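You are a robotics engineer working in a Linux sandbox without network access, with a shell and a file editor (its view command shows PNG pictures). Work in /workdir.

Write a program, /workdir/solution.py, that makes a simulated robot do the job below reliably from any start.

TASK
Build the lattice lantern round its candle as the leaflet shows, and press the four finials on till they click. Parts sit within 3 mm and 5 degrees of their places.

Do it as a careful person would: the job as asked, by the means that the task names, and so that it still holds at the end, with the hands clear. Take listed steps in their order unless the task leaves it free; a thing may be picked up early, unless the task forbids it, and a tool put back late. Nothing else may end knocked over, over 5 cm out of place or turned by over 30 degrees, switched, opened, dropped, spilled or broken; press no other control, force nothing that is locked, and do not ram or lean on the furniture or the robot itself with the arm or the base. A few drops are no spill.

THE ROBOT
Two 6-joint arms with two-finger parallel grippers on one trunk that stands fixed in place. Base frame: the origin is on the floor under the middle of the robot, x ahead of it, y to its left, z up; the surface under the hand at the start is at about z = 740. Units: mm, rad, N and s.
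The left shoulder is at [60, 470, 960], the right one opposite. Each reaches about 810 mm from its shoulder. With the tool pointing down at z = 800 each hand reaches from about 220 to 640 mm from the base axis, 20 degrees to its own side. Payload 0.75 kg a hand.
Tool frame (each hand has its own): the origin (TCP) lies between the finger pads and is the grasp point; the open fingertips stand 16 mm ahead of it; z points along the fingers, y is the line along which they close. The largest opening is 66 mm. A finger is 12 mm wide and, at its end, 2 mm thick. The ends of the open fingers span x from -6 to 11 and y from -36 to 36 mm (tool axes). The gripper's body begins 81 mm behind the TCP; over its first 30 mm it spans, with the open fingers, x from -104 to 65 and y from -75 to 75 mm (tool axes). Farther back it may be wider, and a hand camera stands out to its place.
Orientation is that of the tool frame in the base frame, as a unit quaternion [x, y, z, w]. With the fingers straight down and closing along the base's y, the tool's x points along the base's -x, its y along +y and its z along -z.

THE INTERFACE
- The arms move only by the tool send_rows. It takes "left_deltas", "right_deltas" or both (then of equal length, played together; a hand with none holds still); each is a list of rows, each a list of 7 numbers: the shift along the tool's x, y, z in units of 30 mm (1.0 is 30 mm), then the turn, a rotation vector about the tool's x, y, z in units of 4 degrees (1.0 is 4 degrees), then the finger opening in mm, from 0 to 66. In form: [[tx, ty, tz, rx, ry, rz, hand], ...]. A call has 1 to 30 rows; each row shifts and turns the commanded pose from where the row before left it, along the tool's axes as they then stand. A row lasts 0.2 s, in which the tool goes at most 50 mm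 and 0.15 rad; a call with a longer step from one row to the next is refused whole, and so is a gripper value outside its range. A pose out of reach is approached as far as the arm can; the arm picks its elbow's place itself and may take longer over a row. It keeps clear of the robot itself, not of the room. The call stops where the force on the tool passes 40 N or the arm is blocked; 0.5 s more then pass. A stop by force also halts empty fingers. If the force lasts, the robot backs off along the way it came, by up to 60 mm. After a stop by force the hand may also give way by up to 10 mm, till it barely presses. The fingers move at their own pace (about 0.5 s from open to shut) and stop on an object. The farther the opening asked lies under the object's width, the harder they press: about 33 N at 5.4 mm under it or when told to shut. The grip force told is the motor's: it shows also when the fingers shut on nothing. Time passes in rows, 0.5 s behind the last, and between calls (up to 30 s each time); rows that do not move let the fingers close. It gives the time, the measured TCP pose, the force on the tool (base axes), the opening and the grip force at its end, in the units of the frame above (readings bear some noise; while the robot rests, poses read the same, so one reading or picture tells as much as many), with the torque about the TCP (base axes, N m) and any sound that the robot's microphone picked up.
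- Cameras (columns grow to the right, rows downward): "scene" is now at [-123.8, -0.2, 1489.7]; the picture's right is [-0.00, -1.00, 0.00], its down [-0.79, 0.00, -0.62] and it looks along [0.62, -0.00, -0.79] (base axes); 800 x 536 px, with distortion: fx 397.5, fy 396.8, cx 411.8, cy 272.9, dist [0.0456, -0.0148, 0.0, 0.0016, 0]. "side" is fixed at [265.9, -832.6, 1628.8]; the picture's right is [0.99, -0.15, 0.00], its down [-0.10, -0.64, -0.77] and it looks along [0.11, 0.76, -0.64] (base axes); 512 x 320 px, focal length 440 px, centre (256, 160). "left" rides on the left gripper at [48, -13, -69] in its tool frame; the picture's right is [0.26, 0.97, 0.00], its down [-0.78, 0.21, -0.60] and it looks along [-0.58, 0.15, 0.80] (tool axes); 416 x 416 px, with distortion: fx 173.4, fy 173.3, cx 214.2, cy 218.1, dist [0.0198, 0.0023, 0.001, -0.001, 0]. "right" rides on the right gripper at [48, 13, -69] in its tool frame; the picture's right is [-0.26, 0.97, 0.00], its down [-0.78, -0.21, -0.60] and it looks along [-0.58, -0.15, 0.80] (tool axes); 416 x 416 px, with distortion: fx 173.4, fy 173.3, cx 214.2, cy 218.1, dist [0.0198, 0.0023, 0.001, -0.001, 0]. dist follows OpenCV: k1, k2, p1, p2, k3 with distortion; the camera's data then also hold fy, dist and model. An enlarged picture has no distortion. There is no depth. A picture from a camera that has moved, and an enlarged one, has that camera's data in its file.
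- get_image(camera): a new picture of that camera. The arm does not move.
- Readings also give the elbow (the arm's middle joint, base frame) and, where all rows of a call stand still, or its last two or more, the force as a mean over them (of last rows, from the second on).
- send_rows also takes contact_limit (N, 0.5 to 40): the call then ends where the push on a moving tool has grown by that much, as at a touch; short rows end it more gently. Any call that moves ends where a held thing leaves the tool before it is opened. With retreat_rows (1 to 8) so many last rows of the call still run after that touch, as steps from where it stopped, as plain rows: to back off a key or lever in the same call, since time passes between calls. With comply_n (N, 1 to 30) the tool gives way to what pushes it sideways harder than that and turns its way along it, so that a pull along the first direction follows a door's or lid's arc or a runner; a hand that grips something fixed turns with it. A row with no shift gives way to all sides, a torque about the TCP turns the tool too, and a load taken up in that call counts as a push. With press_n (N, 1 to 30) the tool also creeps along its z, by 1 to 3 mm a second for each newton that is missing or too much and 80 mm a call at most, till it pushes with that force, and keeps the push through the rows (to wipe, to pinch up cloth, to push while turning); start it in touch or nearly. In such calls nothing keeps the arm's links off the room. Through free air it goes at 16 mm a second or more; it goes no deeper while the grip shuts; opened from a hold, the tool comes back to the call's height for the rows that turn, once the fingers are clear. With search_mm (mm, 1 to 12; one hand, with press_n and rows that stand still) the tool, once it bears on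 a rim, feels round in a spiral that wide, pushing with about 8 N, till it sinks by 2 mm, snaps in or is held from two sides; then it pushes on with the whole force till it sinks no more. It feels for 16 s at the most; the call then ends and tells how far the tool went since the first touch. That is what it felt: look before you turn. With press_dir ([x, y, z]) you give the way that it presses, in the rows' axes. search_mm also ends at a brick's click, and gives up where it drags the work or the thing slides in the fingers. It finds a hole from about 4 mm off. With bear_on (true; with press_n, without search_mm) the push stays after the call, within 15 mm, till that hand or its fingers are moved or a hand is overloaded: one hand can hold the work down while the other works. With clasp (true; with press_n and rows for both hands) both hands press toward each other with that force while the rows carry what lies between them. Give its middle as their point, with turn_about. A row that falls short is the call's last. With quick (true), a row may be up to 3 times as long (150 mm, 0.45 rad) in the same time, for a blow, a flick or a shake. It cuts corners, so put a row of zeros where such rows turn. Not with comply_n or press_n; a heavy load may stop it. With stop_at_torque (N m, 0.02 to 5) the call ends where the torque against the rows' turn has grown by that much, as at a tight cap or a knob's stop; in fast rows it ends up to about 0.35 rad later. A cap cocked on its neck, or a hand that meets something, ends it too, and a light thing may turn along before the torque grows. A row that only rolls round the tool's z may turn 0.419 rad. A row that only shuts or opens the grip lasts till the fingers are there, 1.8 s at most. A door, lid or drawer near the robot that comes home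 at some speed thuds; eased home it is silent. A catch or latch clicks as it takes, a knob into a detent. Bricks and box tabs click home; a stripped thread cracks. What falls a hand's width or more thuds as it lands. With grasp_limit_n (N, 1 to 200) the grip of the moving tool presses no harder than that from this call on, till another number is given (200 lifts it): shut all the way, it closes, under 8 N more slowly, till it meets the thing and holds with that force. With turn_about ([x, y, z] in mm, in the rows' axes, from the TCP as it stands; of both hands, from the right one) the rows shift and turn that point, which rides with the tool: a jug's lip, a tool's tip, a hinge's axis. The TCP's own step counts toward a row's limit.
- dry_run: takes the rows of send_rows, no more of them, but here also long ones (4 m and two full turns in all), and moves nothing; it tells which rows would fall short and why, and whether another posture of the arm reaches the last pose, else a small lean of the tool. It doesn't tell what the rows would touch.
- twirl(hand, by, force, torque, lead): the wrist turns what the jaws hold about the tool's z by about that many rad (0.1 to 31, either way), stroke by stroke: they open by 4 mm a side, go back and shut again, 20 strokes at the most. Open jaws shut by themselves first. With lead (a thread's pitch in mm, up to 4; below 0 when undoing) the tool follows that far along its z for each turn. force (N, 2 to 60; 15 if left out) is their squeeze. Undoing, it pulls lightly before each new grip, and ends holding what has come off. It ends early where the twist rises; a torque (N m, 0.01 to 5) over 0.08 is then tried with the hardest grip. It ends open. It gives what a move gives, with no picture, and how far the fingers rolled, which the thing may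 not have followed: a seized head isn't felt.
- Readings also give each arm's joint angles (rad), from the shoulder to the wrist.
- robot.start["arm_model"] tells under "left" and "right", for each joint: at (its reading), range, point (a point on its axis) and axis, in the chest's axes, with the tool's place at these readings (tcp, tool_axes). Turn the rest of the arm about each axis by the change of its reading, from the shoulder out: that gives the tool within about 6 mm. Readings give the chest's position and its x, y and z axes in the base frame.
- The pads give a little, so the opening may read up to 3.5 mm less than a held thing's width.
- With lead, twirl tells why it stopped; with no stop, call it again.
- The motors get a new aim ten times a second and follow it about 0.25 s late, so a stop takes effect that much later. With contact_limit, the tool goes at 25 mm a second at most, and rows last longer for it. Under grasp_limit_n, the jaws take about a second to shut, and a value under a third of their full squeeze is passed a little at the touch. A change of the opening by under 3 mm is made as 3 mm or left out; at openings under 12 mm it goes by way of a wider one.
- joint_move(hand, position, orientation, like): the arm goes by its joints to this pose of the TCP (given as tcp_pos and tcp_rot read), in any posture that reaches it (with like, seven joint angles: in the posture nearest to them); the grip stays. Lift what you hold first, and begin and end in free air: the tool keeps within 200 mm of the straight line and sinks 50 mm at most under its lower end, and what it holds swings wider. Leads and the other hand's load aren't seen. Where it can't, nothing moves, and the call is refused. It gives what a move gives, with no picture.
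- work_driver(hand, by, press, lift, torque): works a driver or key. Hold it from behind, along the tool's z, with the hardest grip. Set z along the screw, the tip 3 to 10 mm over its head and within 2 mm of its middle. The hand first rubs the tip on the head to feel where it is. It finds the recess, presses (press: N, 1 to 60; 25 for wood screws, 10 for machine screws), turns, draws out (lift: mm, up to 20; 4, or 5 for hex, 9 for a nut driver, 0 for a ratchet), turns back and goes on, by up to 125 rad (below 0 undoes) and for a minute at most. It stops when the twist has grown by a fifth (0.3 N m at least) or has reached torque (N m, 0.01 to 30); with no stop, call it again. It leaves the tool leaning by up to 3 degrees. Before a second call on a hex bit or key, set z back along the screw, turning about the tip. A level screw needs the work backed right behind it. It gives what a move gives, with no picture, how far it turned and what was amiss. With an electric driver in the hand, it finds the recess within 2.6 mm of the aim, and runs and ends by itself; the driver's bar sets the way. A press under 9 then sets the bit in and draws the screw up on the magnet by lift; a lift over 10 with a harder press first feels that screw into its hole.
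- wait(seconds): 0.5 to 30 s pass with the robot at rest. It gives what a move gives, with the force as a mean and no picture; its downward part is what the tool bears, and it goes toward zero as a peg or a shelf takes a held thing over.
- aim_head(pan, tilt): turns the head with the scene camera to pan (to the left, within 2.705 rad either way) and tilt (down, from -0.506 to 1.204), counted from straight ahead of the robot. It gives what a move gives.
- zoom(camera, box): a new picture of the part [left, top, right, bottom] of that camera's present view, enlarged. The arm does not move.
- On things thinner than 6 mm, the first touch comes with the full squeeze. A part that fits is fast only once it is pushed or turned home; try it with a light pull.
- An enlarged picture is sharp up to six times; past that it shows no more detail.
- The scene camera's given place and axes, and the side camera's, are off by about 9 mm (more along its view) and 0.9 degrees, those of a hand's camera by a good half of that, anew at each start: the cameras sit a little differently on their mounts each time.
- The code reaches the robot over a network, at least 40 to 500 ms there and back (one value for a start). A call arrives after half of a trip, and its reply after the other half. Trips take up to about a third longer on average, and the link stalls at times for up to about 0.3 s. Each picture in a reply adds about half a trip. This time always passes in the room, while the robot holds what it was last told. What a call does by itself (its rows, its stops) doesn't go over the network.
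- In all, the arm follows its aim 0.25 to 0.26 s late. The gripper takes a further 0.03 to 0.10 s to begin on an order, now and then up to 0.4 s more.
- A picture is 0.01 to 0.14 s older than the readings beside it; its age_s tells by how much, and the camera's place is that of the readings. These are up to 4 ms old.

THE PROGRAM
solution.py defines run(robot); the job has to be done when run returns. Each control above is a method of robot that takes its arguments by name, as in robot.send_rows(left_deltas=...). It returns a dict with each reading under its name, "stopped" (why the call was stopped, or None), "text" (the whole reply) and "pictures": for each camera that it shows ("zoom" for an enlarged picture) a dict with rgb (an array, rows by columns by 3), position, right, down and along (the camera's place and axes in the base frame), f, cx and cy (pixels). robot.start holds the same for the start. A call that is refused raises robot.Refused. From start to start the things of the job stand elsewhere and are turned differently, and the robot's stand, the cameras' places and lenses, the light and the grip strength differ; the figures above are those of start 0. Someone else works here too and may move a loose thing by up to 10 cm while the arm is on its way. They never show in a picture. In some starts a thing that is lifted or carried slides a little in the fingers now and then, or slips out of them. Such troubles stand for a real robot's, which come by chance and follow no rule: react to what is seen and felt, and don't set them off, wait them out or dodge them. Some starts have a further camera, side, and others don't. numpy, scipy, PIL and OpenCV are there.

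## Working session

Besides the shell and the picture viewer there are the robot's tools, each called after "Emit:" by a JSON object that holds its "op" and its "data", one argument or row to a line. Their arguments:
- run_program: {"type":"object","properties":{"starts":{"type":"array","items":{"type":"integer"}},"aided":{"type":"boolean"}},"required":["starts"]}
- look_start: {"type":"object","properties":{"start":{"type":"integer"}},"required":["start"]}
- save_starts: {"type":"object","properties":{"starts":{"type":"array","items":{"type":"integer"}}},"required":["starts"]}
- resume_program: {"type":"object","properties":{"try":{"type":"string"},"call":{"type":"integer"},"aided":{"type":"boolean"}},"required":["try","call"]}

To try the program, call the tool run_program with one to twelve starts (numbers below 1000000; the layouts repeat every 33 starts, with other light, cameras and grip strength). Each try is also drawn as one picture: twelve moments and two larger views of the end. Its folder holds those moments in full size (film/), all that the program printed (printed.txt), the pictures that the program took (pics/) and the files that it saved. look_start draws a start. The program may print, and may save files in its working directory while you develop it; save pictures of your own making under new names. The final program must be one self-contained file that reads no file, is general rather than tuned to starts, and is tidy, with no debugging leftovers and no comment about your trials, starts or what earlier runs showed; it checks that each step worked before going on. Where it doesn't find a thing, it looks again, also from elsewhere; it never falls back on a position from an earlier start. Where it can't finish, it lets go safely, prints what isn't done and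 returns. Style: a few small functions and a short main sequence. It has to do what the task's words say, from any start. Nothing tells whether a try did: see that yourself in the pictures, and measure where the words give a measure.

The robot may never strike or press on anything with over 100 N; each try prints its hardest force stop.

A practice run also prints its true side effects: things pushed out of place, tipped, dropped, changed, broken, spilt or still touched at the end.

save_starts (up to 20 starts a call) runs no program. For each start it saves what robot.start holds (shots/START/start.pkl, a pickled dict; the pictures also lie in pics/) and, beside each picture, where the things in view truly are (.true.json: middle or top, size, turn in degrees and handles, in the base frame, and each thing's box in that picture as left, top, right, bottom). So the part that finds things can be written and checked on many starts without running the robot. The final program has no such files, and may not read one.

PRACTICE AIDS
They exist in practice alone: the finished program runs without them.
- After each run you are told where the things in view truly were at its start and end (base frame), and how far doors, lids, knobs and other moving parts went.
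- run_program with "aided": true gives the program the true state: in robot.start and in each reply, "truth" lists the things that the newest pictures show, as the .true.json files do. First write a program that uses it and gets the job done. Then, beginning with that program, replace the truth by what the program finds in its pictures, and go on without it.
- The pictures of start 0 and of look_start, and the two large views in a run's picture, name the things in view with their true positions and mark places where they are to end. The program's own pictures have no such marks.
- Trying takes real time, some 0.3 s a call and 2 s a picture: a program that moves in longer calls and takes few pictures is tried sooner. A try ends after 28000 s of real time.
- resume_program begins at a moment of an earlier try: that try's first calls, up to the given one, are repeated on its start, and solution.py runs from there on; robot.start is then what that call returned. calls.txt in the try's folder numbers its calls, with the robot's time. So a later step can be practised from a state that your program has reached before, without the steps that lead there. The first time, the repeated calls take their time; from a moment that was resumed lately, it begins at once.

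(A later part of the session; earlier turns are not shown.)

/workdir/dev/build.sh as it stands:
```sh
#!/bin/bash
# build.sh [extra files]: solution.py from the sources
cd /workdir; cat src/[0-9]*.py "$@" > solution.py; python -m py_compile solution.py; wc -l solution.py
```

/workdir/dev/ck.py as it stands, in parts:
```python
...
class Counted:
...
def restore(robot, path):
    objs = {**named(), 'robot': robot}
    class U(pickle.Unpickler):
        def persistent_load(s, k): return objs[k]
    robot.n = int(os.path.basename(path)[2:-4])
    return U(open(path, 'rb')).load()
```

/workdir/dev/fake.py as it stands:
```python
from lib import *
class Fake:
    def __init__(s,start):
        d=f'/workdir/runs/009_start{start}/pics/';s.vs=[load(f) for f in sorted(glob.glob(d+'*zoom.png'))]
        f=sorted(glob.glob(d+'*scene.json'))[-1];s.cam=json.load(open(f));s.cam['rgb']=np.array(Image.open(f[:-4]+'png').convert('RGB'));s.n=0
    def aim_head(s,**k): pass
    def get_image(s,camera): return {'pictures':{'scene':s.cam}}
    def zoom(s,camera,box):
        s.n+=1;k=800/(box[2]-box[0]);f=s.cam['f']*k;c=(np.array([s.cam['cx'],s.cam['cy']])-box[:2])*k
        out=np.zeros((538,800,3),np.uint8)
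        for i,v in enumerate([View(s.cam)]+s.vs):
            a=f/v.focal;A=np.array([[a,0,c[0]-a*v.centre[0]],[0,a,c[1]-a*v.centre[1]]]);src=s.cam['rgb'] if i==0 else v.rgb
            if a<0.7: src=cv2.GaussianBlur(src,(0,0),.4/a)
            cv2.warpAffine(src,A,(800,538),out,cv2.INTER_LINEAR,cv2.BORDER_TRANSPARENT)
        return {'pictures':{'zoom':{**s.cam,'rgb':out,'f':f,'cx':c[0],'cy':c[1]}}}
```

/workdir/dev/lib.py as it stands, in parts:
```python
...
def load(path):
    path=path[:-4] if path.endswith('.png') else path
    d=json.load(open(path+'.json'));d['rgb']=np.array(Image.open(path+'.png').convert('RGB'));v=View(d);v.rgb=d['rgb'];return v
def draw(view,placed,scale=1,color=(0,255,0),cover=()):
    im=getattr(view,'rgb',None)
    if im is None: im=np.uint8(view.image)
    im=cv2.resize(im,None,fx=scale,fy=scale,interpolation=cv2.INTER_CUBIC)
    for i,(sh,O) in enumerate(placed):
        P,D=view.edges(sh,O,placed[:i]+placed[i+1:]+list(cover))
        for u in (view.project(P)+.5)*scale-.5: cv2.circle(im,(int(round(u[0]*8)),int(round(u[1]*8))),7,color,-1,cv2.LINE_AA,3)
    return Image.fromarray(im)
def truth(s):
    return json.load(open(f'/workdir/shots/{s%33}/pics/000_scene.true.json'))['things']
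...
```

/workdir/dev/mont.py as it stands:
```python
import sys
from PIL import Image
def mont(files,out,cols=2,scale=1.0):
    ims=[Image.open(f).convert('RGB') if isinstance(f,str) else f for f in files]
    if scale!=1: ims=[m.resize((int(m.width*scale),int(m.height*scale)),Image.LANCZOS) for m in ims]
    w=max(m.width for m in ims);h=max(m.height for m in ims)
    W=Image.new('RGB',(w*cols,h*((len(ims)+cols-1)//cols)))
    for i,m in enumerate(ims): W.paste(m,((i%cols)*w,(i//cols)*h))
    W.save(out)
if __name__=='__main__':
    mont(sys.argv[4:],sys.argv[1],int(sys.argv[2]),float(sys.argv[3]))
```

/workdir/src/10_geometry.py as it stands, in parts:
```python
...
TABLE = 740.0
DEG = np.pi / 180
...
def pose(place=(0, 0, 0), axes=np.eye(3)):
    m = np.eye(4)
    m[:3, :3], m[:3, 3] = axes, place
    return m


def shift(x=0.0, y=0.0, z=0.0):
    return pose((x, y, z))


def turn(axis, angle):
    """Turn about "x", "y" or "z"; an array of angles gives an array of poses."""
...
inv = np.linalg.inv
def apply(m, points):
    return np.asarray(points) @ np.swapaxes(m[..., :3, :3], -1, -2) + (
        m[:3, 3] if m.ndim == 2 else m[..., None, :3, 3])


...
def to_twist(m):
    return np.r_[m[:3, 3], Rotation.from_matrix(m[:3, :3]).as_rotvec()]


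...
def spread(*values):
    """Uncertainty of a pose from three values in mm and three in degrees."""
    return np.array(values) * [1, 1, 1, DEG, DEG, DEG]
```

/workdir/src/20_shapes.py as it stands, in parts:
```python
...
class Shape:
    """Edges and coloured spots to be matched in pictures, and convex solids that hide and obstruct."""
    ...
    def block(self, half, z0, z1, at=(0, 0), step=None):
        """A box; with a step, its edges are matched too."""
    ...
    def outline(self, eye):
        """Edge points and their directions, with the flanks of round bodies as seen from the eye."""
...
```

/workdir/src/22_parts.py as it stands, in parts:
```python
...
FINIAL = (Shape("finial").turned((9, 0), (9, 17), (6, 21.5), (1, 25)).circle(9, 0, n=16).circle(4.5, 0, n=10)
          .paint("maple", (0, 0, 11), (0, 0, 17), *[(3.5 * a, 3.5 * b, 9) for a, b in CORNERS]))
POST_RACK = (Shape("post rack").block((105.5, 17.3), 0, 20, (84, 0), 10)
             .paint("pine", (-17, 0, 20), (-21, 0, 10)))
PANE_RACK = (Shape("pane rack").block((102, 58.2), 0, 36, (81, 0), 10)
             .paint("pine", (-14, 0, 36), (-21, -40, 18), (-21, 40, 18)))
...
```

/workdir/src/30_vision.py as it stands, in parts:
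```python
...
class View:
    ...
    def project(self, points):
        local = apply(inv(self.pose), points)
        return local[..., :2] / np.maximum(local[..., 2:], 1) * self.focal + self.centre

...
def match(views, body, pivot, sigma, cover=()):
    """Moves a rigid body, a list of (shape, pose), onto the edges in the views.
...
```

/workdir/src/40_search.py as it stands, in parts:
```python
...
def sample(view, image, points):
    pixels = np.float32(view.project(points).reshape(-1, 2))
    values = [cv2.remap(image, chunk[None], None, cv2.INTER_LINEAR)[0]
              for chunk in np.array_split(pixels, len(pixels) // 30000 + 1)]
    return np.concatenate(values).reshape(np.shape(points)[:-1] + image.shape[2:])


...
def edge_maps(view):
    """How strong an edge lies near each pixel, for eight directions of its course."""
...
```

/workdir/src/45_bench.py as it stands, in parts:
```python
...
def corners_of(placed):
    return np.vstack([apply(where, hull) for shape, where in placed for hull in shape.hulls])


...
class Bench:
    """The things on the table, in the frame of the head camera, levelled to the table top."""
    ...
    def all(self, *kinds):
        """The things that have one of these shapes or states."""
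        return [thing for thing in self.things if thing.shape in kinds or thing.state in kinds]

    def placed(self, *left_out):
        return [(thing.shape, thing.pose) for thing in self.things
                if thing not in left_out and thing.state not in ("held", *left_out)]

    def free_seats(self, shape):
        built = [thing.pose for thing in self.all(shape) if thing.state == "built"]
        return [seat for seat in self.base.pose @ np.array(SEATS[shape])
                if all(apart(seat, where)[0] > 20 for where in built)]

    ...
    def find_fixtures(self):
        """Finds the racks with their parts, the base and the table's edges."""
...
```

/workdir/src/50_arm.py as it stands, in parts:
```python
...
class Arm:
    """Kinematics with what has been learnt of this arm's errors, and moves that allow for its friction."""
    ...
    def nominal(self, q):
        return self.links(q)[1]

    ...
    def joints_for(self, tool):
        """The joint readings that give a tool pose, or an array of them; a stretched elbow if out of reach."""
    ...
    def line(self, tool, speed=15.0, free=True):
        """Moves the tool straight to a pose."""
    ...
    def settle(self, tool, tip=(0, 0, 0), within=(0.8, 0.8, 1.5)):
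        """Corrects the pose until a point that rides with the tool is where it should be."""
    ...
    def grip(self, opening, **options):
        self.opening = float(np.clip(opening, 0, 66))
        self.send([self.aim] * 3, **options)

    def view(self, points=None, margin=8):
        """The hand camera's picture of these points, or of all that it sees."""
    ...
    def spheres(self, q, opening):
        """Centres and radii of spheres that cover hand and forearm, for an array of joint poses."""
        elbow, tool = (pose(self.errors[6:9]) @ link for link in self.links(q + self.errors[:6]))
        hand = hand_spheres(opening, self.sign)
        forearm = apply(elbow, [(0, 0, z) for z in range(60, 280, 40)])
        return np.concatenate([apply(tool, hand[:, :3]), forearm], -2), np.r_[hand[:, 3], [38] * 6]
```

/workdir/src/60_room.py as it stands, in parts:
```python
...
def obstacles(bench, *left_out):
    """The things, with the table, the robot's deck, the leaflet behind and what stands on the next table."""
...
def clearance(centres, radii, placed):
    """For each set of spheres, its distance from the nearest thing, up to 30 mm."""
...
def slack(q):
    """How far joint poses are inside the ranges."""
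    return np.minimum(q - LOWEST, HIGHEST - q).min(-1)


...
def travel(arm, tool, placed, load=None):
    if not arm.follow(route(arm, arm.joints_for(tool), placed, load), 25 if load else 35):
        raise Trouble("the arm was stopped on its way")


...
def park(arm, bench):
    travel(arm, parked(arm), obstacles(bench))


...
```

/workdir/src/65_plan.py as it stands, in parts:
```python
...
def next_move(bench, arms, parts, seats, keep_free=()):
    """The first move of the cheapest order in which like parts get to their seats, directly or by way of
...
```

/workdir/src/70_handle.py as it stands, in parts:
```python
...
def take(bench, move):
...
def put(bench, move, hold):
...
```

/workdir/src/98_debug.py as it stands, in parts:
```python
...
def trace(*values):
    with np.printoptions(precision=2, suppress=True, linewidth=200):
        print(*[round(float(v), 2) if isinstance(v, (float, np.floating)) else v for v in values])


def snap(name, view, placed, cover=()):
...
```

```bash
cd /workdir; r=runs/020_start15; python dev/mont.py pics/a.png 3 0.62 $r/s105*.jpg $r/s110*.jpg $r/s112*.jpg $r/s113*.jpg $r/s115*.jpg $r/s117*.jpg; ls $r/film $r/pics | head -40 | tr '\n' ' '
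```

```text
runs/020_start15/film: 00_0s.png 01_33s.png 02_75s.png 03_141s.png 04_220s.png 05_311s.png 06_449s.png 07_631s.png 08_825s.png 09_1028s.png 10_1205s.png 11_1366s.png  runs/020_start15/pics: 000_left.json 000_left.png 000_right.json 000_right.png 000_scene.json 000_scene.png 000_side.json 000_side.png 010_scene.json 010_scene.png 011_zoom.json 011_zoom.png 012_zoom.json 012_zoom.png 013_zoom.json 013_zoom.png 014_zoom.json 014_zoom.png 015_zoom.json 015_zoom.png 016_zoom.json 016_zoom.png 017_zoom.json 017_zoom.png 018_zoom.json 
```

View /workdir/pics/a.png

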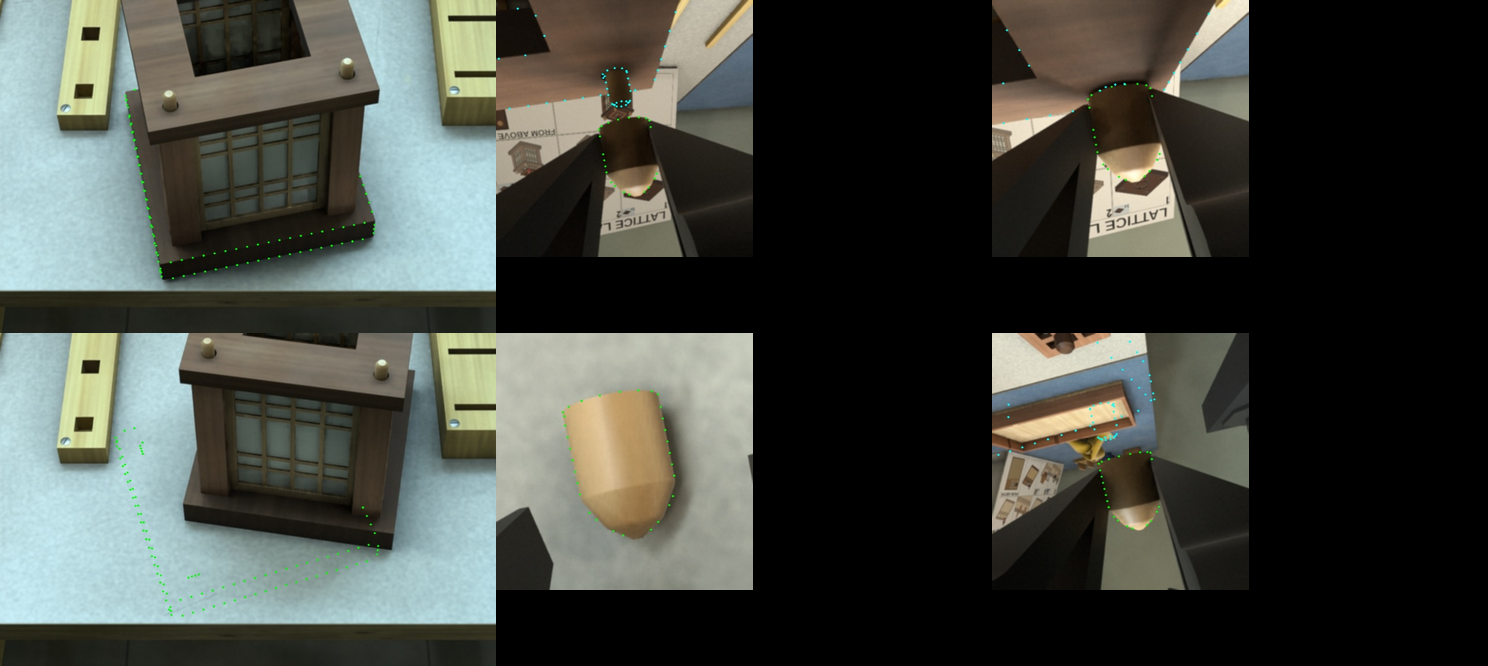

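```bash
cd /workdir; cat > dev/x8.py <<'E'


RESUME = '/workdir/runs/020_start15/ck469.pkl'


def run(robot):
    robot = Counted(robot)
    bench, arms = restore(robot, RESUME)
    send = Arm.send
    def watched(arm, aims, **o):
        r = send(arm, aims, **o)
        if robot.n > 486:
            snap("w", bench.view(corners_of(bench.placed("loose", "fixed")), 40), bench.placed("loose", "fixed"))
            trace("call", robot.n, arm.reply["t"], arm.tool()[:3, 3], arm.width, arm.reply[arm.side + "_force"])
        return r
    Arm.send = watched
    move = next_move(bench, arms, [t for t in bench.all(FINIAL)], bench.free_seats(FINIAL))
    put(bench, move, take(bench, move))
    park(move.arm, bench)
    Arm.send = send
    log = []
    for arm, spot in ((arms[1], (320, -170)), (arms[0], (330, 175))):
        arm.grip(0)
        for tilt, yaw in ((45, -50), (45, 20), (10, -40), (50, -110)):
            tool = shift(*spot, TABLE) @ turn("z", -yaw * arm.sign * DEG) @ turn("y", np.pi - tilt * DEG) @ shift(z=-16)
            if slack(arm.joints_for(tool)) < 0.05 or clearance(*arm.spheres(arm.joints_for(shift(z=15) @ tool)[None], 1), bench.placed())[0] < 6:
                print("skip", arm.side, tilt, yaw); continue
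            travel(arm, shift(z=30) @ tool, obstacles(bench))
            arm.line(shift(z=12) @ tool, 4); arm.settle(shift(z=12) @ tool)
            aim0, q0 = arm.aim.copy(), arm.joints_for(shift(z=12) @ tool)
            for d in (9, 4, -1, -6, -11, -16):
                a = aim0 + arm.joints_for(shift(z=d) @ tool) - q0
                arm.send([arm.aim + (a - arm.aim) * k for k in (.25, .5, .75, 1, 1, 1, 1)])
                r = arm.reply
                log.append((arm.side, tilt, yaw, d, arm.q, arm.aim, r[arm.side + "_mean force"], r[arm.side + "_ft_torque"], np.array([to_twist(pose(-arm.nominal(arm.q)[:3, 3]) @ m @ inv(arm.nominal(arm.q)) @ pose(arm.nominal(arm.q)[:3, 3])) for m in arm.nominal(arm.q + 1e-5 * np.eye(6))]).T / 1e-5))
                trace(arm.side, tilt, yaw, d, (arm.aim - arm.q) * 1e3, arm.tool()[:3, 3] - tool[:3, 3], r[arm.side + "_mean force"])
                if r[arm.side + "_mean force"][2] > 18: break
            arm.send([arm.aim + (aim0 - arm.aim) * k for k in (.25, .5, .75, 1, 1)])
            arm.line(shift(z=40) @ tool)
        park(arm, bench)
    pickle.dump(log, open("log.pkl", "wb"))
E
dev/build.sh dev/ck.py dev/x8.py
```

```text
1326 solution.py
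```

Emit:
{"op": "resume_program", "data": {
  "try": "020_start15",
  "call": 469
}}

```text
start 15: the program ran to its end; ended at 1288 s after 80 calls; force stops 1, the hardest at 40 N; side effects: none; picture: runs/021_start15/film.png
truly, at the start (base frame, mm): lantern base middle [553.0, -3.0, 754.0], turned 156.0 degrees; brass candle socket middle [367.0, -125.0, 751.0], turned -159.0 degrees; battery candle middle [367.0, 124.0, 774.0], turned -52.0 degrees; grooved post middle [441.0, 145.0, 830.0], turned -90.0 degrees; grooved post middle [497.0, 145.0, 830.0], turned -90.0 degrees; grooved post middle [553.0, 145.0, 830.0], turned -90.0 degrees; grooved post middle [609.0, 145.0, 830.0], turned -90.0 degrees; lattice pane middle [444.0, -180.0, 810.0], turned -90.0 degrees; lattice pane middle [498.0, -180.0, 810.0], turned -90.0 degrees; lattice pane middle [552.0, -180.0, 810.0], turned -90.0 degrees; lattice pane middle [606.0, -180.0, 810.0], turned -90.0 degrees; crown frame middle [620.0, 253.0, 754.0], turned -3.0 degrees; lattice grille middle [373.0, 255.0, 757.0], turned -83.0 degrees; finial middle [416.0, -281.0, 749.0], turned 144.0 degrees; finial middle [413.0, -330.0, 749.0], turned -32.0 degrees; finial middle [492.0, -294.0, 749.0], turned 94.0 degrees
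truly, at the end (base frame, mm): lantern base middle [423.0, -54.0, 815.0], turned -155.0 degrees; brass candle socket middle [430.0, -71.0, 821.0], turned -133.0 degrees; battery candle middle [441.0, -94.0, 829.0], turned -150.0 degrees; grooved post middle [514.0, -118.0, 788.0], turned 113.0 degrees; grooved post middle [499.0, -85.0, 889.0], turned -154.0 degrees; grooved post middle [415.0, -162.0, 788.0], turned 26.0 degrees; grooved post middle [400.0, -129.0, 889.0], turned -66.0 degrees; lattice pane middle [464.0, -137.0, 787.0], turned -154.0 degrees; lattice pane middle [406.0, -143.0, 837.0], turned -67.0 degrees; lattice pane middle [504.0, -96.0, 837.0], turned -66.0 degrees; lattice pane middle [447.0, -101.0, 887.0], turned -154.0 degrees; crown frame middle [486.0, -184.0, 858.0], turned -66.0 degrees; lattice grille middle [373.0, 255.0, 757.0], turned -83.0 degrees; finial middle [591.0, -336.0, 749.0], turned 136.0 degrees; finial middle [413.0, -330.0, 749.0], turned -32.0 degrees; finial middle [492.0, -294.0, 749.0], turned 94.0 degrees
.646, 1.304]
right_elbow: [165.0, -246.1, 1139.0]
right joints allow a turn about the tool's z of: [1.745, -4.363]
chest position: [-0.1, -0.1, 960.2]
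chest axes: [[1.0, 0.0, 0.0003], [0.0, 1.0, 0.0001], [-0.0003, -0.0001, 1.0]]
head pan, tilt: [-0.002, 0.901]
heard: snap
      [s009]
call 494 1146.9 [416.44  85.36 921.73] 31.9 [0.4, -0.2, 18.0]
      [s010]
call 496 1149.7 [381.3   69.63 921.68] 31.9 [1.6, 4.1, 7.0]
      [s011]
call 499 1163.0 [ 232.54 -536.81 1073.83] 31.9 [1.7, -0.1, 2.1]
skip right 45 -50
   settle [-0.31 -2.1  -1.08]
   settle [-0.54  0.02  0.04]
right 45 20 9 [-2.28 -3.94 -3.06 -4.76 -5.97  4.22] [ 0.07  1.71 12.82] [-0.52, -0.97, -0.38]
right 45 20 4 [-2.11 10.51 -5.45 -7.64 -8.17  7.94] [ 0.59  2.88 12.97] [-0.53, -1.53, 1.15]
right 45 20 -1 [-1.59  8.31 -3.6  -4.44 -4.94  3.93] [1.07 3.94 7.31] [-0.76, -1.91, 1.73]
right 45 20 -6 [-2.27 17.42 -7.31 -8.46 -8.73  7.13] [0.83 3.59 5.36] [-3.8, -3.87, 6.48]
right 45 20 -11 [ -6.82  25.35  -7.77  -9.   -25.39  10.03] [0.93 3.64 5.15] [-8.5, -8.56, 18.79]
   settle [ 5.    9.62 14.14]
   settle [ 5.59 10.38 13.75]
   settle [ 5.39 10.39 13.61]
   settle [ 6.04 11.13 12.86]
   settle [ 6.67 10.97 12.52]
STOPPED stopped in row 9 (right hand): the force on the tool passed its limit at 40 N (the readings are from after the stop); the commanded pose is now the measured one
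   settle [ 8.3  12.3  12.79]
right 10 -40 9 [-8.27 23.6  11.56  3.64 -0.15  2.93] [ 7.01 10.9  23.82] [-0.71, 1.04, 18.42]
skip right 50 -110
skip left 45 -50
   settle [ 1.37 -0.75  0.38]
   settle [-0.08 -3.31  2.54]
   settle [ 0.95 -0.53  0.56]
   settle [-0.11  0.39 -1.67]
   settle [-0.05 -1.36  1.22]
   settle [ 0.42 -0.92  1.31]
left 45 20 9 [ 1.56 12.14 -4.56 -1.41  3.1   0.05] [-0.98  1.17  8.09] [-0.78, 1.49, 1.57]
left 45 20 4 [ -4.6   18.17  -2.34  -4.77 -17.01   9.24] [-1.    0.87  7.72] [-6.42, 5.22, 13.3]
left 45 20 -1 [ -8.64  28.31  -4.79  -6.6  -30.51  10.82] [-1.02  0.91  7.59] [-9.33, 7.9, 23.4]
   settle [-1.3   0.65 -0.99]
   settle [ 1.1  -0.79  0.38]
   settle [-0.96  0.57  0.03]
   settle [-0.46  0.15  0.12]
left 10 -40 9 [-5.96 13.45 -4.56  1.82 -2.4   7.95] [-0.05 -0.55 11.08] [-0.98, 0.87, 1.55]
left 10 -40 4 [-4.98 14.99 -3.8   0.84 -4.7   9.55] [ 0.33 -0.48  6.77] [-0.94, 0.97, 1.42]
left 10 -40 -1 [-5.11 18.45 -4.08  1.56 -9.06  9.09] [ 0.2  -0.27  2.93] [-3.91, 4.01, 8.94]
left 10 -40 -6 [ -4.91  31.9   -4.33   1.53 -22.34   7.49] [ 0.41 -0.2   2.75] [-7.42, 7.2, 20.62]
skip left 50 -110
```

```bash
cd /workdir; r=runs/021_start15; python dev/mont.py pics/a.png 3 0.6 $r/s00[6-9]*.jpg $r/s01[01]*.jpg; grep -E '^call|^pressed|^down' $r/printed.txt | cut -c1-120; python - <<'E'
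import pickle,numpy as np
np.set_printoptions(precision=2,suppress=True,linewidth=200)
L=pickle.load(open('/workdir/runs/021_start15/log.pkl','rb'))
X=[];Y=[]
for side,tilt,yaw,d,q,aim,F,M,J in L:
    J=J.copy();J[:3]/=1000
    tau=J.T@np.r_[F,M]
    print(side,tilt,d,(aim-q)*1e3,-tau)
E
```

```text
call 489 1142.3 [412.07  76.66 924.77] 17.1 [0.8, 0.6, 2.0]
down -2 [ 0.98  0.78  1.79  0.51 -0.44 -0.06] [0.8, 0.6, 2.0] 4.0]
call 492 1145.4 [416.87  84.2  922.68] 16.8 [-0.5, -2.7, 17.7]
pressed [ 6.49  9.09 -0.    2.56 -2.85  0.93] t: 1145.4
call 494 1146.9 [416.44  85.36 921.73] 31.9 [0.4, -0.2, 18.0]
call 496 1149.7 [381.3   69.63 921.68] 31.9 [1.6, 4.1, 7.0]
call 499 1163.0 [ 232.54 -536.81 1073.83] 31.9 [1.7, -0.1, 2.1]
right 45 9 [-2.28 -3.94 -3.06 -4.76 -5.97  4.22] [ 0.11 -0.37 -0.5  -0.19 -0.09 -0.  ]
right 45 4 [-2.11 10.51 -5.45 -7.64 -8.17  7.94] [ 0.28  0.07 -0.52 -0.14 -0.41 -0.01]
right 45 -1 [-1.59  8.31 -3.6  -4.44 -4.94  3.93] [ 0.26  0.22 -0.59 -0.13 -0.46  0.01]
right 45 -6 [-2.27 17.42 -7.31 -8.46 -8.73  7.13] [-0.18  1.38 -1.11 -0.34 -1.09  0.05]
right 45 -11 [ -6.82  25.35  -7.77  -9.   -25.39  10.03] [-0.48  4.66 -1.87 -0.43 -2.91  0.18]
right 10 9 [-8.27 23.6  11.56  3.64 -0.15  2.93] [-0.69  8.78  5.53  0.57  1.91  0.32]
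left 45 9 [ 1.56 12.14 -4.56 -1.41  3.1   0.05] [ 0.26  0.25 -0.45 -0.18 -0.4  -0.07]
left 45 4 [ -4.6   18.17  -2.34  -4.77 -17.01   9.24] [-0.48  3.27 -1.23 -0.29 -1.94  0.11]
left 45 -1 [ -8.64  28.31  -4.79  -6.6  -30.51  10.82] [-0.6   6.11 -1.42 -0.23 -3.37  0.17]
left 10 9 [-5.96 13.45 -4.56  1.82 -2.4   7.95] [-0.01  0.29 -0.31 -0.03 -0.27 -0.03]
left 10 4 [-4.98 14.99 -3.8   0.84 -4.7   9.55] [-0.01  0.2  -0.39  0.01 -0.31  0.01]
left 10 -1 [-5.11 18.45 -4.08  1.56 -9.06  9.09] [-0.    2.24 -0.8   0.   -0.95  0.  ]
left 10 -6 [ -4.91  31.9   -4.33   1.53 -22.34   7.49] [-0.18  5.56 -0.83  0.   -1.82  0.06]
```

View /workdir/pics/a.png

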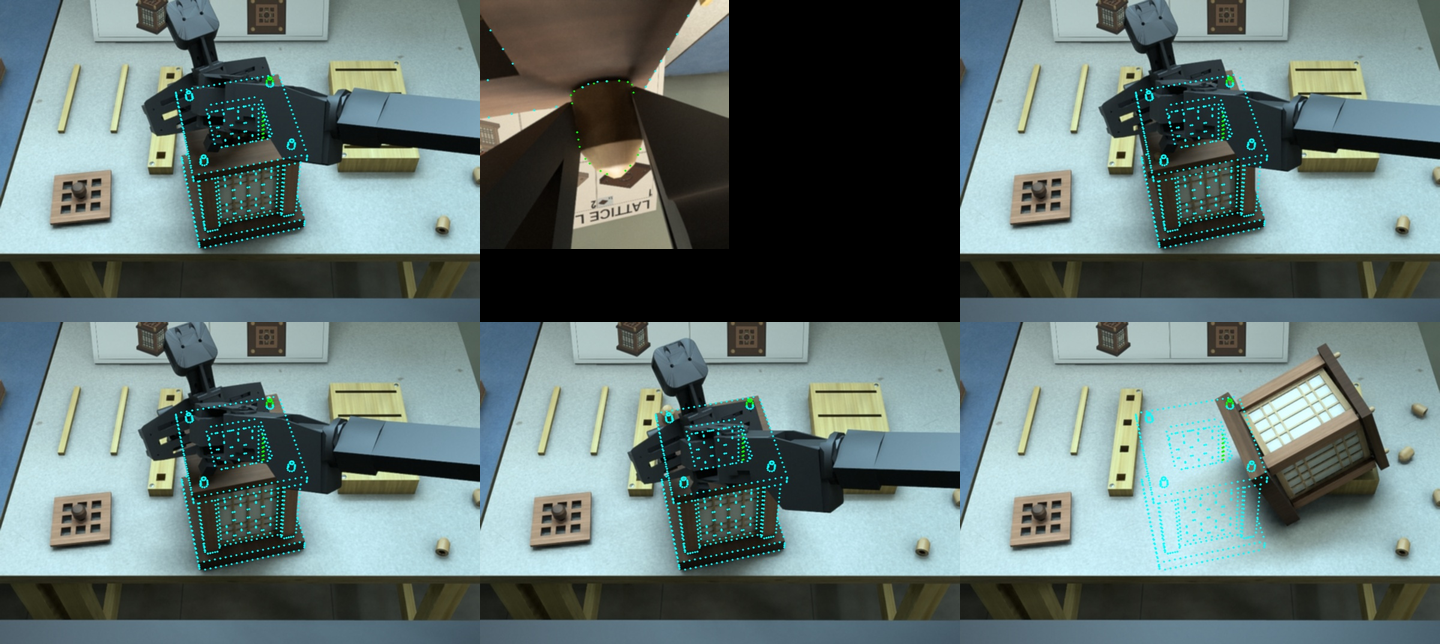

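```bash
cd /workdir; python - <<'E'
from PIL import Image
import json,os
ims=[]
for s in (7,13,30,32):
    f=f'shots/{s}/pics/000_side.png'
    print(s,os.path.exists(f),[ (t['name'][:6],t['centre'][:2],t['yaw']) for t in json.load(open(f'shots/{s}/pics/000_scene.true.json'))['things'] if t['name'] in('finial','lattice pane')])
E
python dev/mont.py pics/a.png 2 1.0 shots/{7,13,30,32}/pics/000_scene.png; cd dev; timeout 500 python t12.py 7 13 30 32
```

```text
7 True [('lattic', [394.0, -80.0], -90.0), ('lattic', [448.0, -80.0], -90.0), ('lattic', [502.0, -80.0], -90.0), ('lattic', [556.0, -80.0], -90.0), ('finial', [617.0, -79.0], -142.0), ('finial', [311.0, -59.0], -99.0), ('finial', [512.0, -174.0], 52.0)]
13 True [('lattic', [394.0, -280.0], -90.0), ('lattic', [448.0, -280.0], -90.0), ('lattic', [502.0, -280.0], -90.0), ('lattic', [556.0, -280.0], -90.0), ('finial', [330.0, -156.0], 151.0), ('finial', [617.0, -276.0], 35.0), ('finial', [336.0, -196.0], -63.0)]
30 True [('lattic', [394.0, -180.0], -90.0), ('lattic', [448.0, -180.0], -90.0), ('lattic', [502.0, -180.0], -90.0), ('lattic', [556.0, -180.0], -90.0), ('finial', [630.0, -85.0], 150.0), ('finial', [326.0, -52.0], 167.0), ('finial', [618.0, -182.0], -134.0)]
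32 True [('lattic', [394.0, -180.0], -90.0), ('lattic', [448.0, -180.0], -90.0), ('lattic', [502.0, -180.0], -90.0), ('lattic', [556.0, -180.0], -90.0), ('finial', [618.0, -168.0], 48.0), ('finial', [683.0, -258.0], 131.0), ('finial', [383.0, -312.0], -15.0)]
7 site 95,-162,0 l10 c0.1 | xsoc | pos: l10 l10 l10 l10 | pan: r28 l28 r42 r35 | FAIL fin: r70 r80(3) | 
  at [626.85 -71.3 ] ik 1.3 all inf pane rack:2.6 17:inf | kinds [] | seats [np.float64(0.5), np.float64(0.5)][array([475., 405.]), array([ 430., -270.]), array([ 295., -120.]), array([460., 330.]), array([ 385., -210.])] 18s
13 site 95,-162,0 r30 c1.8 | xsoc | xfin | xfin | pos: l30 r35 r25 l40 | pan: r7 r7 r7 r7 | FAIL fin: r50 r50 | 
  at [ 606.76 -283.17] ik 1.0 all inf pane rack:1.6 17:1.6 | kinds [] | seats [np.float64(0.5), np.float64(0.5)][array([ 475., -405.]), array([430., 270.]), array([ 475., -480.]), array([280.,  60.]), array([445., 195.])] 27s
30 site 95,-142,15 l30 c1.7 | xsoc | xgri | xfin | pos: l10 l20 l20 l10 | pan: r35 r7 r7 r35 | FAIL fin: r50 r70(3) | 
  at [640.83 -91.25] ik 1.6 all inf pane rack:inf 17:2.7 | kinds [] | seats [np.float64(0.5), np.float64(0.5)][array([ 460., -345.]), array([460., 345.]), array([295., 135.]), array([445., 270.]), array([ 310., -150.])] 24s
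32 site 95,-142,15 l40 c2.6 | xcan | pos: l20 l10 l10 l20 | pan: r7 r7 r35 r35 | FAIL fin: *r90e(3) r50 r60 | 
  at [ 609.64 -177.29] ik 1.6 all inf pane rack:3.2 17:2.3 | kinds [] | seats [np.float64(0.5), np.float64(0.5)][array([ 460., -345.]), array([415., 240.]), array([475., 375.]), array([295., 135.]), array([ 310., -150.])] 25s
```

View /workdir/pics/a.png

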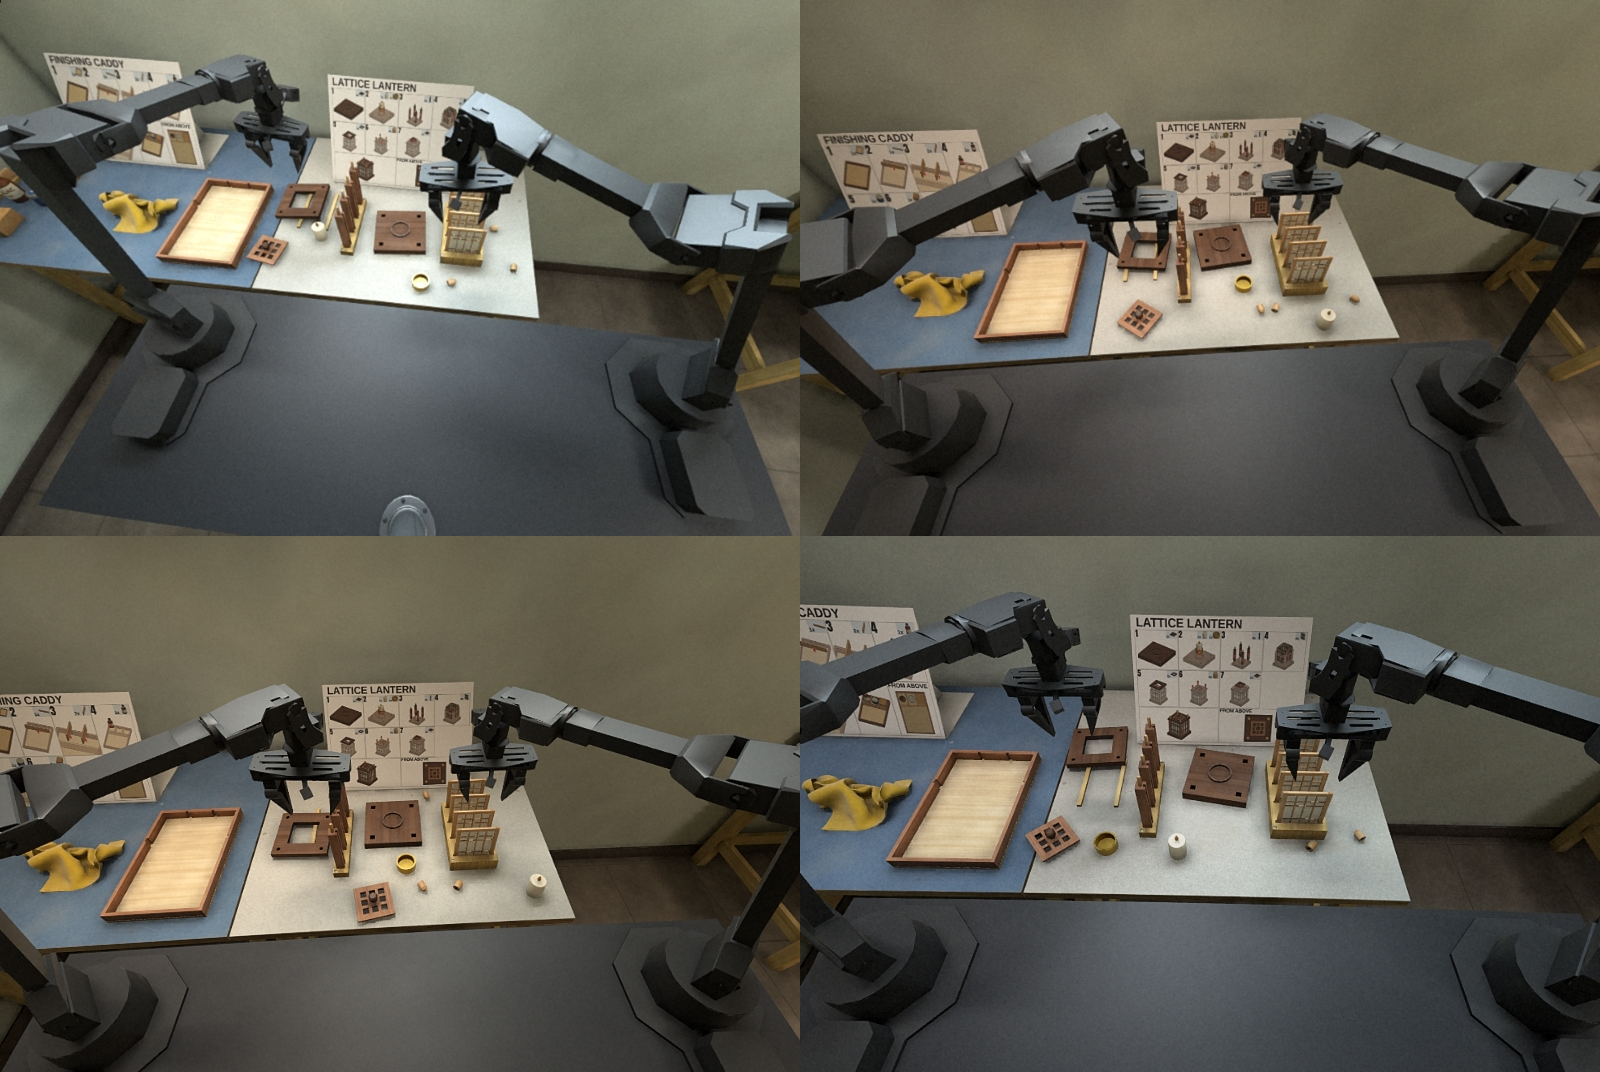

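```bash
cd /workdir; cat dev/lib.py; cat dev/t17.py; ls runs | tr '\n' ' '; ls runs/009*/pics | head -30 | tr '\n' ' '
```

```text
"""dev loader: from lib import *"""
import glob,json,pickle,os,sys,time
from PIL import Image
_src=''.join(open(f).read() for f in sorted(glob.glob('/workdir/src/[0-9]*.py')))
exec(compile(_src,'src','exec'),globals())
np.set_printoptions(precision=2,suppress=True,linewidth=160)
from mont import mont
def load(path):
    path=path[:-4] if path.endswith('.png') else path
    d=json.load(open(path+'.json'));d['rgb']=np.array(Image.open(path+'.png').convert('RGB'));v=View(d);v.rgb=d['rgb'];return v
def draw(view,placed,scale=1,color=(0,255,0),cover=()):
    im=getattr(view,'rgb',None)
    if im is None: im=np.uint8(view.image)
    im=cv2.resize(im,None,fx=scale,fy=scale,interpolation=cv2.INTER_CUBIC)
    for i,(sh,O) in enumerate(placed):
        P,D=view.edges(sh,O,placed[:i]+placed[i+1:]+list(cover))
        for u in (view.project(P)+.5)*scale-.5: cv2.circle(im,(int(round(u[0]*8)),int(round(u[1]*8))),7,color,-1,cv2.LINE_AA,3)
    return Image.fromarray(im)
def truth(s):
    return json.load(open(f'/workdir/shots/{s%33}/pics/000_scene.true.json'))['things']
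def fit_dims(maker,params,items,sigma=(5,5,5,2,2,2),iters=6,prior=2.0,verbose=True):
    """items: list of [views, pose, cover]; every item has its own pose."""
    names=list(params);x=np.array([params[k] for k in names],float);x0=x.copy()
    sg=spread(*sigma);M0=[it[1] for it in items];tw=np.zeros((len(items),6))
    for width in [3,2]+[1.3]*(iters-2):
        sh=maker(**dict(zip(names,x)));alt=[maker(**dict(zip(names,x+1e-4*e))) for e in np.eye(len(x))]
        n=len(x)+6*len(items);H=np.zeros((n,n));g=np.zeros(n);H[:len(x),:len(x)]=np.eye(len(x))/prior**2;g[:len(x)]=(x0-x)/prior**2;rr=[]
        for k,it in enumerate(items):
            M=it[1];sl=np.r_[np.arange(len(x)),len(x)+6*k+np.arange(6)]
            H[sl[-6:],sl[-6:]]+=sg**-2.;g[sl[-6:]]-=tw[k]/sg**2
            for v in it[0]:
                eye=apply(inv(M),v.pose[:3,3]);P0,_=sh.outline(eye);P,D=v.edges(sh,M,it[2] if len(it)>2 else ())
                if not len(P): continue
                idx=np.linalg.norm(apply(M,P0)[None]-P[:,None],axis=2).argmin(1)
                S,G=v.across(P,D,8);r,w=nearest_edges(S,width);cols=[]
                for a in alt:
                    P1=a.outline(eye)[0]
                    cols.append((((P1-P0)[idx]@M[:3,:3].T)*G).sum(1)*1e4 if len(P1)==len(P0) else np.zeros(len(P)))
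                J=np.c_[np.array(cols).T,G,np.cross(P-M[:3,3],G)]
                H[np.ix_(sl,sl)]+=J.T@(J*w[:,None]);g[sl]+=J.T@(w*r);rr.append((np.sum(w*r*r),np.sum(w),len(w)))
        d=np.linalg.solve(H,g);x=x+d[:len(x)];tw+=d[len(x):].reshape(-1,6)
        for k,it in enumerate(items): it[1]=pose(M0[k][:3,3]+tw[k,:3],Rotation.from_rotvec(tw[k,3:]).as_matrix()@M0[k][:3,:3])
    sd=np.sqrt(np.diag(np.linalg.inv(H)));a=np.sum(rr,0)
    if verbose: print(' '.join(f'{k}={v:.2f}({s:.2f})' for k,v,s in zip(names,x,sd)),'rms',np.sqrt(a[0]/a[1]).round(2),'q',(a[1]/a[2]).round(2))
    return dict(zip(names,x))
from lib import *
rows=[]
for f in sorted(glob.glob('../runs/018*/log.pkl')):
  log=pickle.load(open(f,'rb'))
  for side in('left','right'):
    L=[l for l in log if l[0]==side];A=np.array([l[2] for l in L])*1e3;Q=np.array([l[3] for l in L])*1e3;N=np.array([l[1] for l in L])
    k=np.arange(len(A));ims=[]
    B=np.array([np.polyval(np.polyfit(k,(A-Q)[:,j],3),k) for j in range(6)]).T
    print(f[8:19],side,'bias',B[0].round(0),B[-1].round(0))
    for j in range(6):
        im=np.full((220,240,3),255,np.uint8);cv2.line(im,(120,0),(120,220),(200,200,200));cv2.line(im,(0,110),(240,110),(200,200,200))
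        for y in(-10,10): cv2.line(im,(0,110+5*y),(240,110+5*y),(230,230,230))
        for x in(-40,-20,20,40): cv2.line(im,(120+2*x,0),(120+2*x,220),(230,230,230))
        x=(A-B)[1:,j]-Q[:-1,j];y=(A-B-Q)[1:,j]
        for a,b,n in zip(x,y,N[1:]): cv2.circle(im,(int(120+np.clip(a,-58,58)*2),int(110-b*5)),1,(0,0,220) if n==4 else (200,0,0),-1)
        cv2.putText(im,f'{side[0]} j{j+1}',(2,12),0,.45,(0,0,0));cv2.rectangle(im,(0,0),(239,219),(0,0,0));ims.append(im)
    rows.append(np.hstack(ims))
cv2.imwrite('/workdir/pics/a.png',np.vstack(rows))
003_start0 004_start0 005_start0 006_start12 007_start3 008_start3 009_start33 009_start34 009_start35 009_start36 009_start37 009_start38 009_start39 009_start40 009_start41 009_start42 009_start43 009_start44 010_start7 011_start45 012_start45 013_start45 014_start15 015_start15 016_start15 017_start15 018_start15 018_start46 019_start15 020_start15 021_start15 runs/009_start33/pics: 000_left.json 000_left.png 000_right.json 000_right.png 000_scene.json 000_scene.png 000_side.json 000_side.png 007_scene.json 007_scene.png 008_zoom.json 008_zoom.png 009_zoom.json 009_zoom.png 010_zoom.json 010_zoom.png 011_zoom.json 011_zoom.png 012_zoom.json 012_zoom.png 013_zoom.json 013_zoom.png 014_zoom.json 014_zoom.png  runs/009_start34/pics: 000_left.json 000_left.png 000_right.json 
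```

```bash
cd /workdir/dev; cat > t18.py <<'E'
from fake import *
import lib
lib.trace=lambda *a:None; lib.snap=lambda *a:None
def leaf(w=420,h=297): return Shape('leaflet').block((1,w/2),0,h,step=12)
ims=[];items=[]
for s in range(33,45):
    b=Bench(Fake(s));b.find_fixtures()
    pr,pa=b.all(POST_RACK)[0].pose,b.all(PANE_RACK)[0].pose
    v=b.view(np.array([[600,-400,740],[600,400,740],[850,-400,1060],[850,400,1060]]))
    E=edge_maps(v);best=(0,)
    cells=np.stack(np.meshgrid(np.arange(200,380,3.)+pr[0,3],np.arange(-400,100,3.)+pr[1,3],[740.],indexing='ij'),-1).reshape(-1,3)
    for h in (297,):
      for w in range(300,440,10):
        P,T=leaf(w,h).outline(np.zeros(3));R=turn('y',15*DEG);P=apply(R,P);T=apply(R,T);m=cells[len(cells)//2]
        c=v.project(P+T+m)-v.project(P+m);bins=np.rint(np.arctan2(c[:,1],c[:,0])*8/np.pi).astype(int)%8
        sc=np.mean([sample(v,E[k],cells+p) for k,p in zip(bins[::3],P[::3])],0)
        if sc.max()>best[0]: best=(sc.max(),w,h,cells[sc.argmax()])
    M=shift(*best[3])@turn('y',15*DEG);sh=leaf(*best[1:3])
    mv,q,_=match([v],[(sh,M)],M,spread(4,4,.3,.3,2,1),b.placed());M=mv@M
    T=truth(s);far=max(t['centre'][0]+ {'crown frame':70,'lantern base':75}.get(t['name'],10) for t in T)
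    print(s,best[:3],M[:2,3]-pr[:2,3],(to_twist(M)[3:]/DEG),round(q,2),'far',round(far-pr[0,3]))
    ims.append(draw(v,[(sh,M)]))
mont(ims,'/workdir/pics/a.png',4,.5) if 0 else None
W=Image.new('RGB',(2000,1010))
for i,im in enumerate(ims): W.paste(im.resize((500,336)),(i%4*500,i//4*336))
W.save('/workdir/pics/a.png')
E
timeout 550 python t18.py
```

```text
33 (np.float32(0.5783083), 300, 297) [ 255.04 -170.62] [-0.35 14.38 -0.44] 0.48 far 217
34 (np.float32(0.5252073), 400, 297) [ 251.65 -218.86] [-0.05 10.91  0.19] 0.38 far 216
35 (np.float32(0.52680606), 310, 297) [ 311.22 -184.18] [-0.06 13.81  0.11] 0.48 far 208
36 (np.float32(0.54984426), 400, 297) [ 287.99 -154.53] [ 0.08 17.79 -1.16] 0.42 far 207
37 (np.float32(0.54690945), 400, 297) [ 265.15 -185.01] [-0.04 15.52  0.07] 0.24 far 236
38 (np.float32(0.53525054), 310, 297) [ 318.72 -303.5 ] [-0.02 15.91 -0.  ] 0.48 far 276
39 (np.float32(0.5133737), 340, 297) [ 275.27 -129.9 ] [ 0.13 16.3   0.26] 0.31 far 284
40 (np.float32(0.5835078), 300, 297) [ 269.47 -157.05] [-0.36 15.35 -0.56] 0.57 far 239
41 (np.float32(0.5083668), 310, 297) [ 320.03 -254.9 ] [-0.23 15.42  0.72] 0.39 far 261
42 (np.float32(0.51904196), 400, 297) [265.82 -61.68] [ 0.01  9.89 -0.8 ] 0.44 far 242
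43 (np.float32(0.52541745), 300, 297) [270.81 -90.56] [ 0.11 17.7   0.14] 0.33 far 233
44 (np.float32(0.53317726), 310, 297) [ 320.25 -209.22] [ 0.02 15.69  0.51] 0.49 far 210
```

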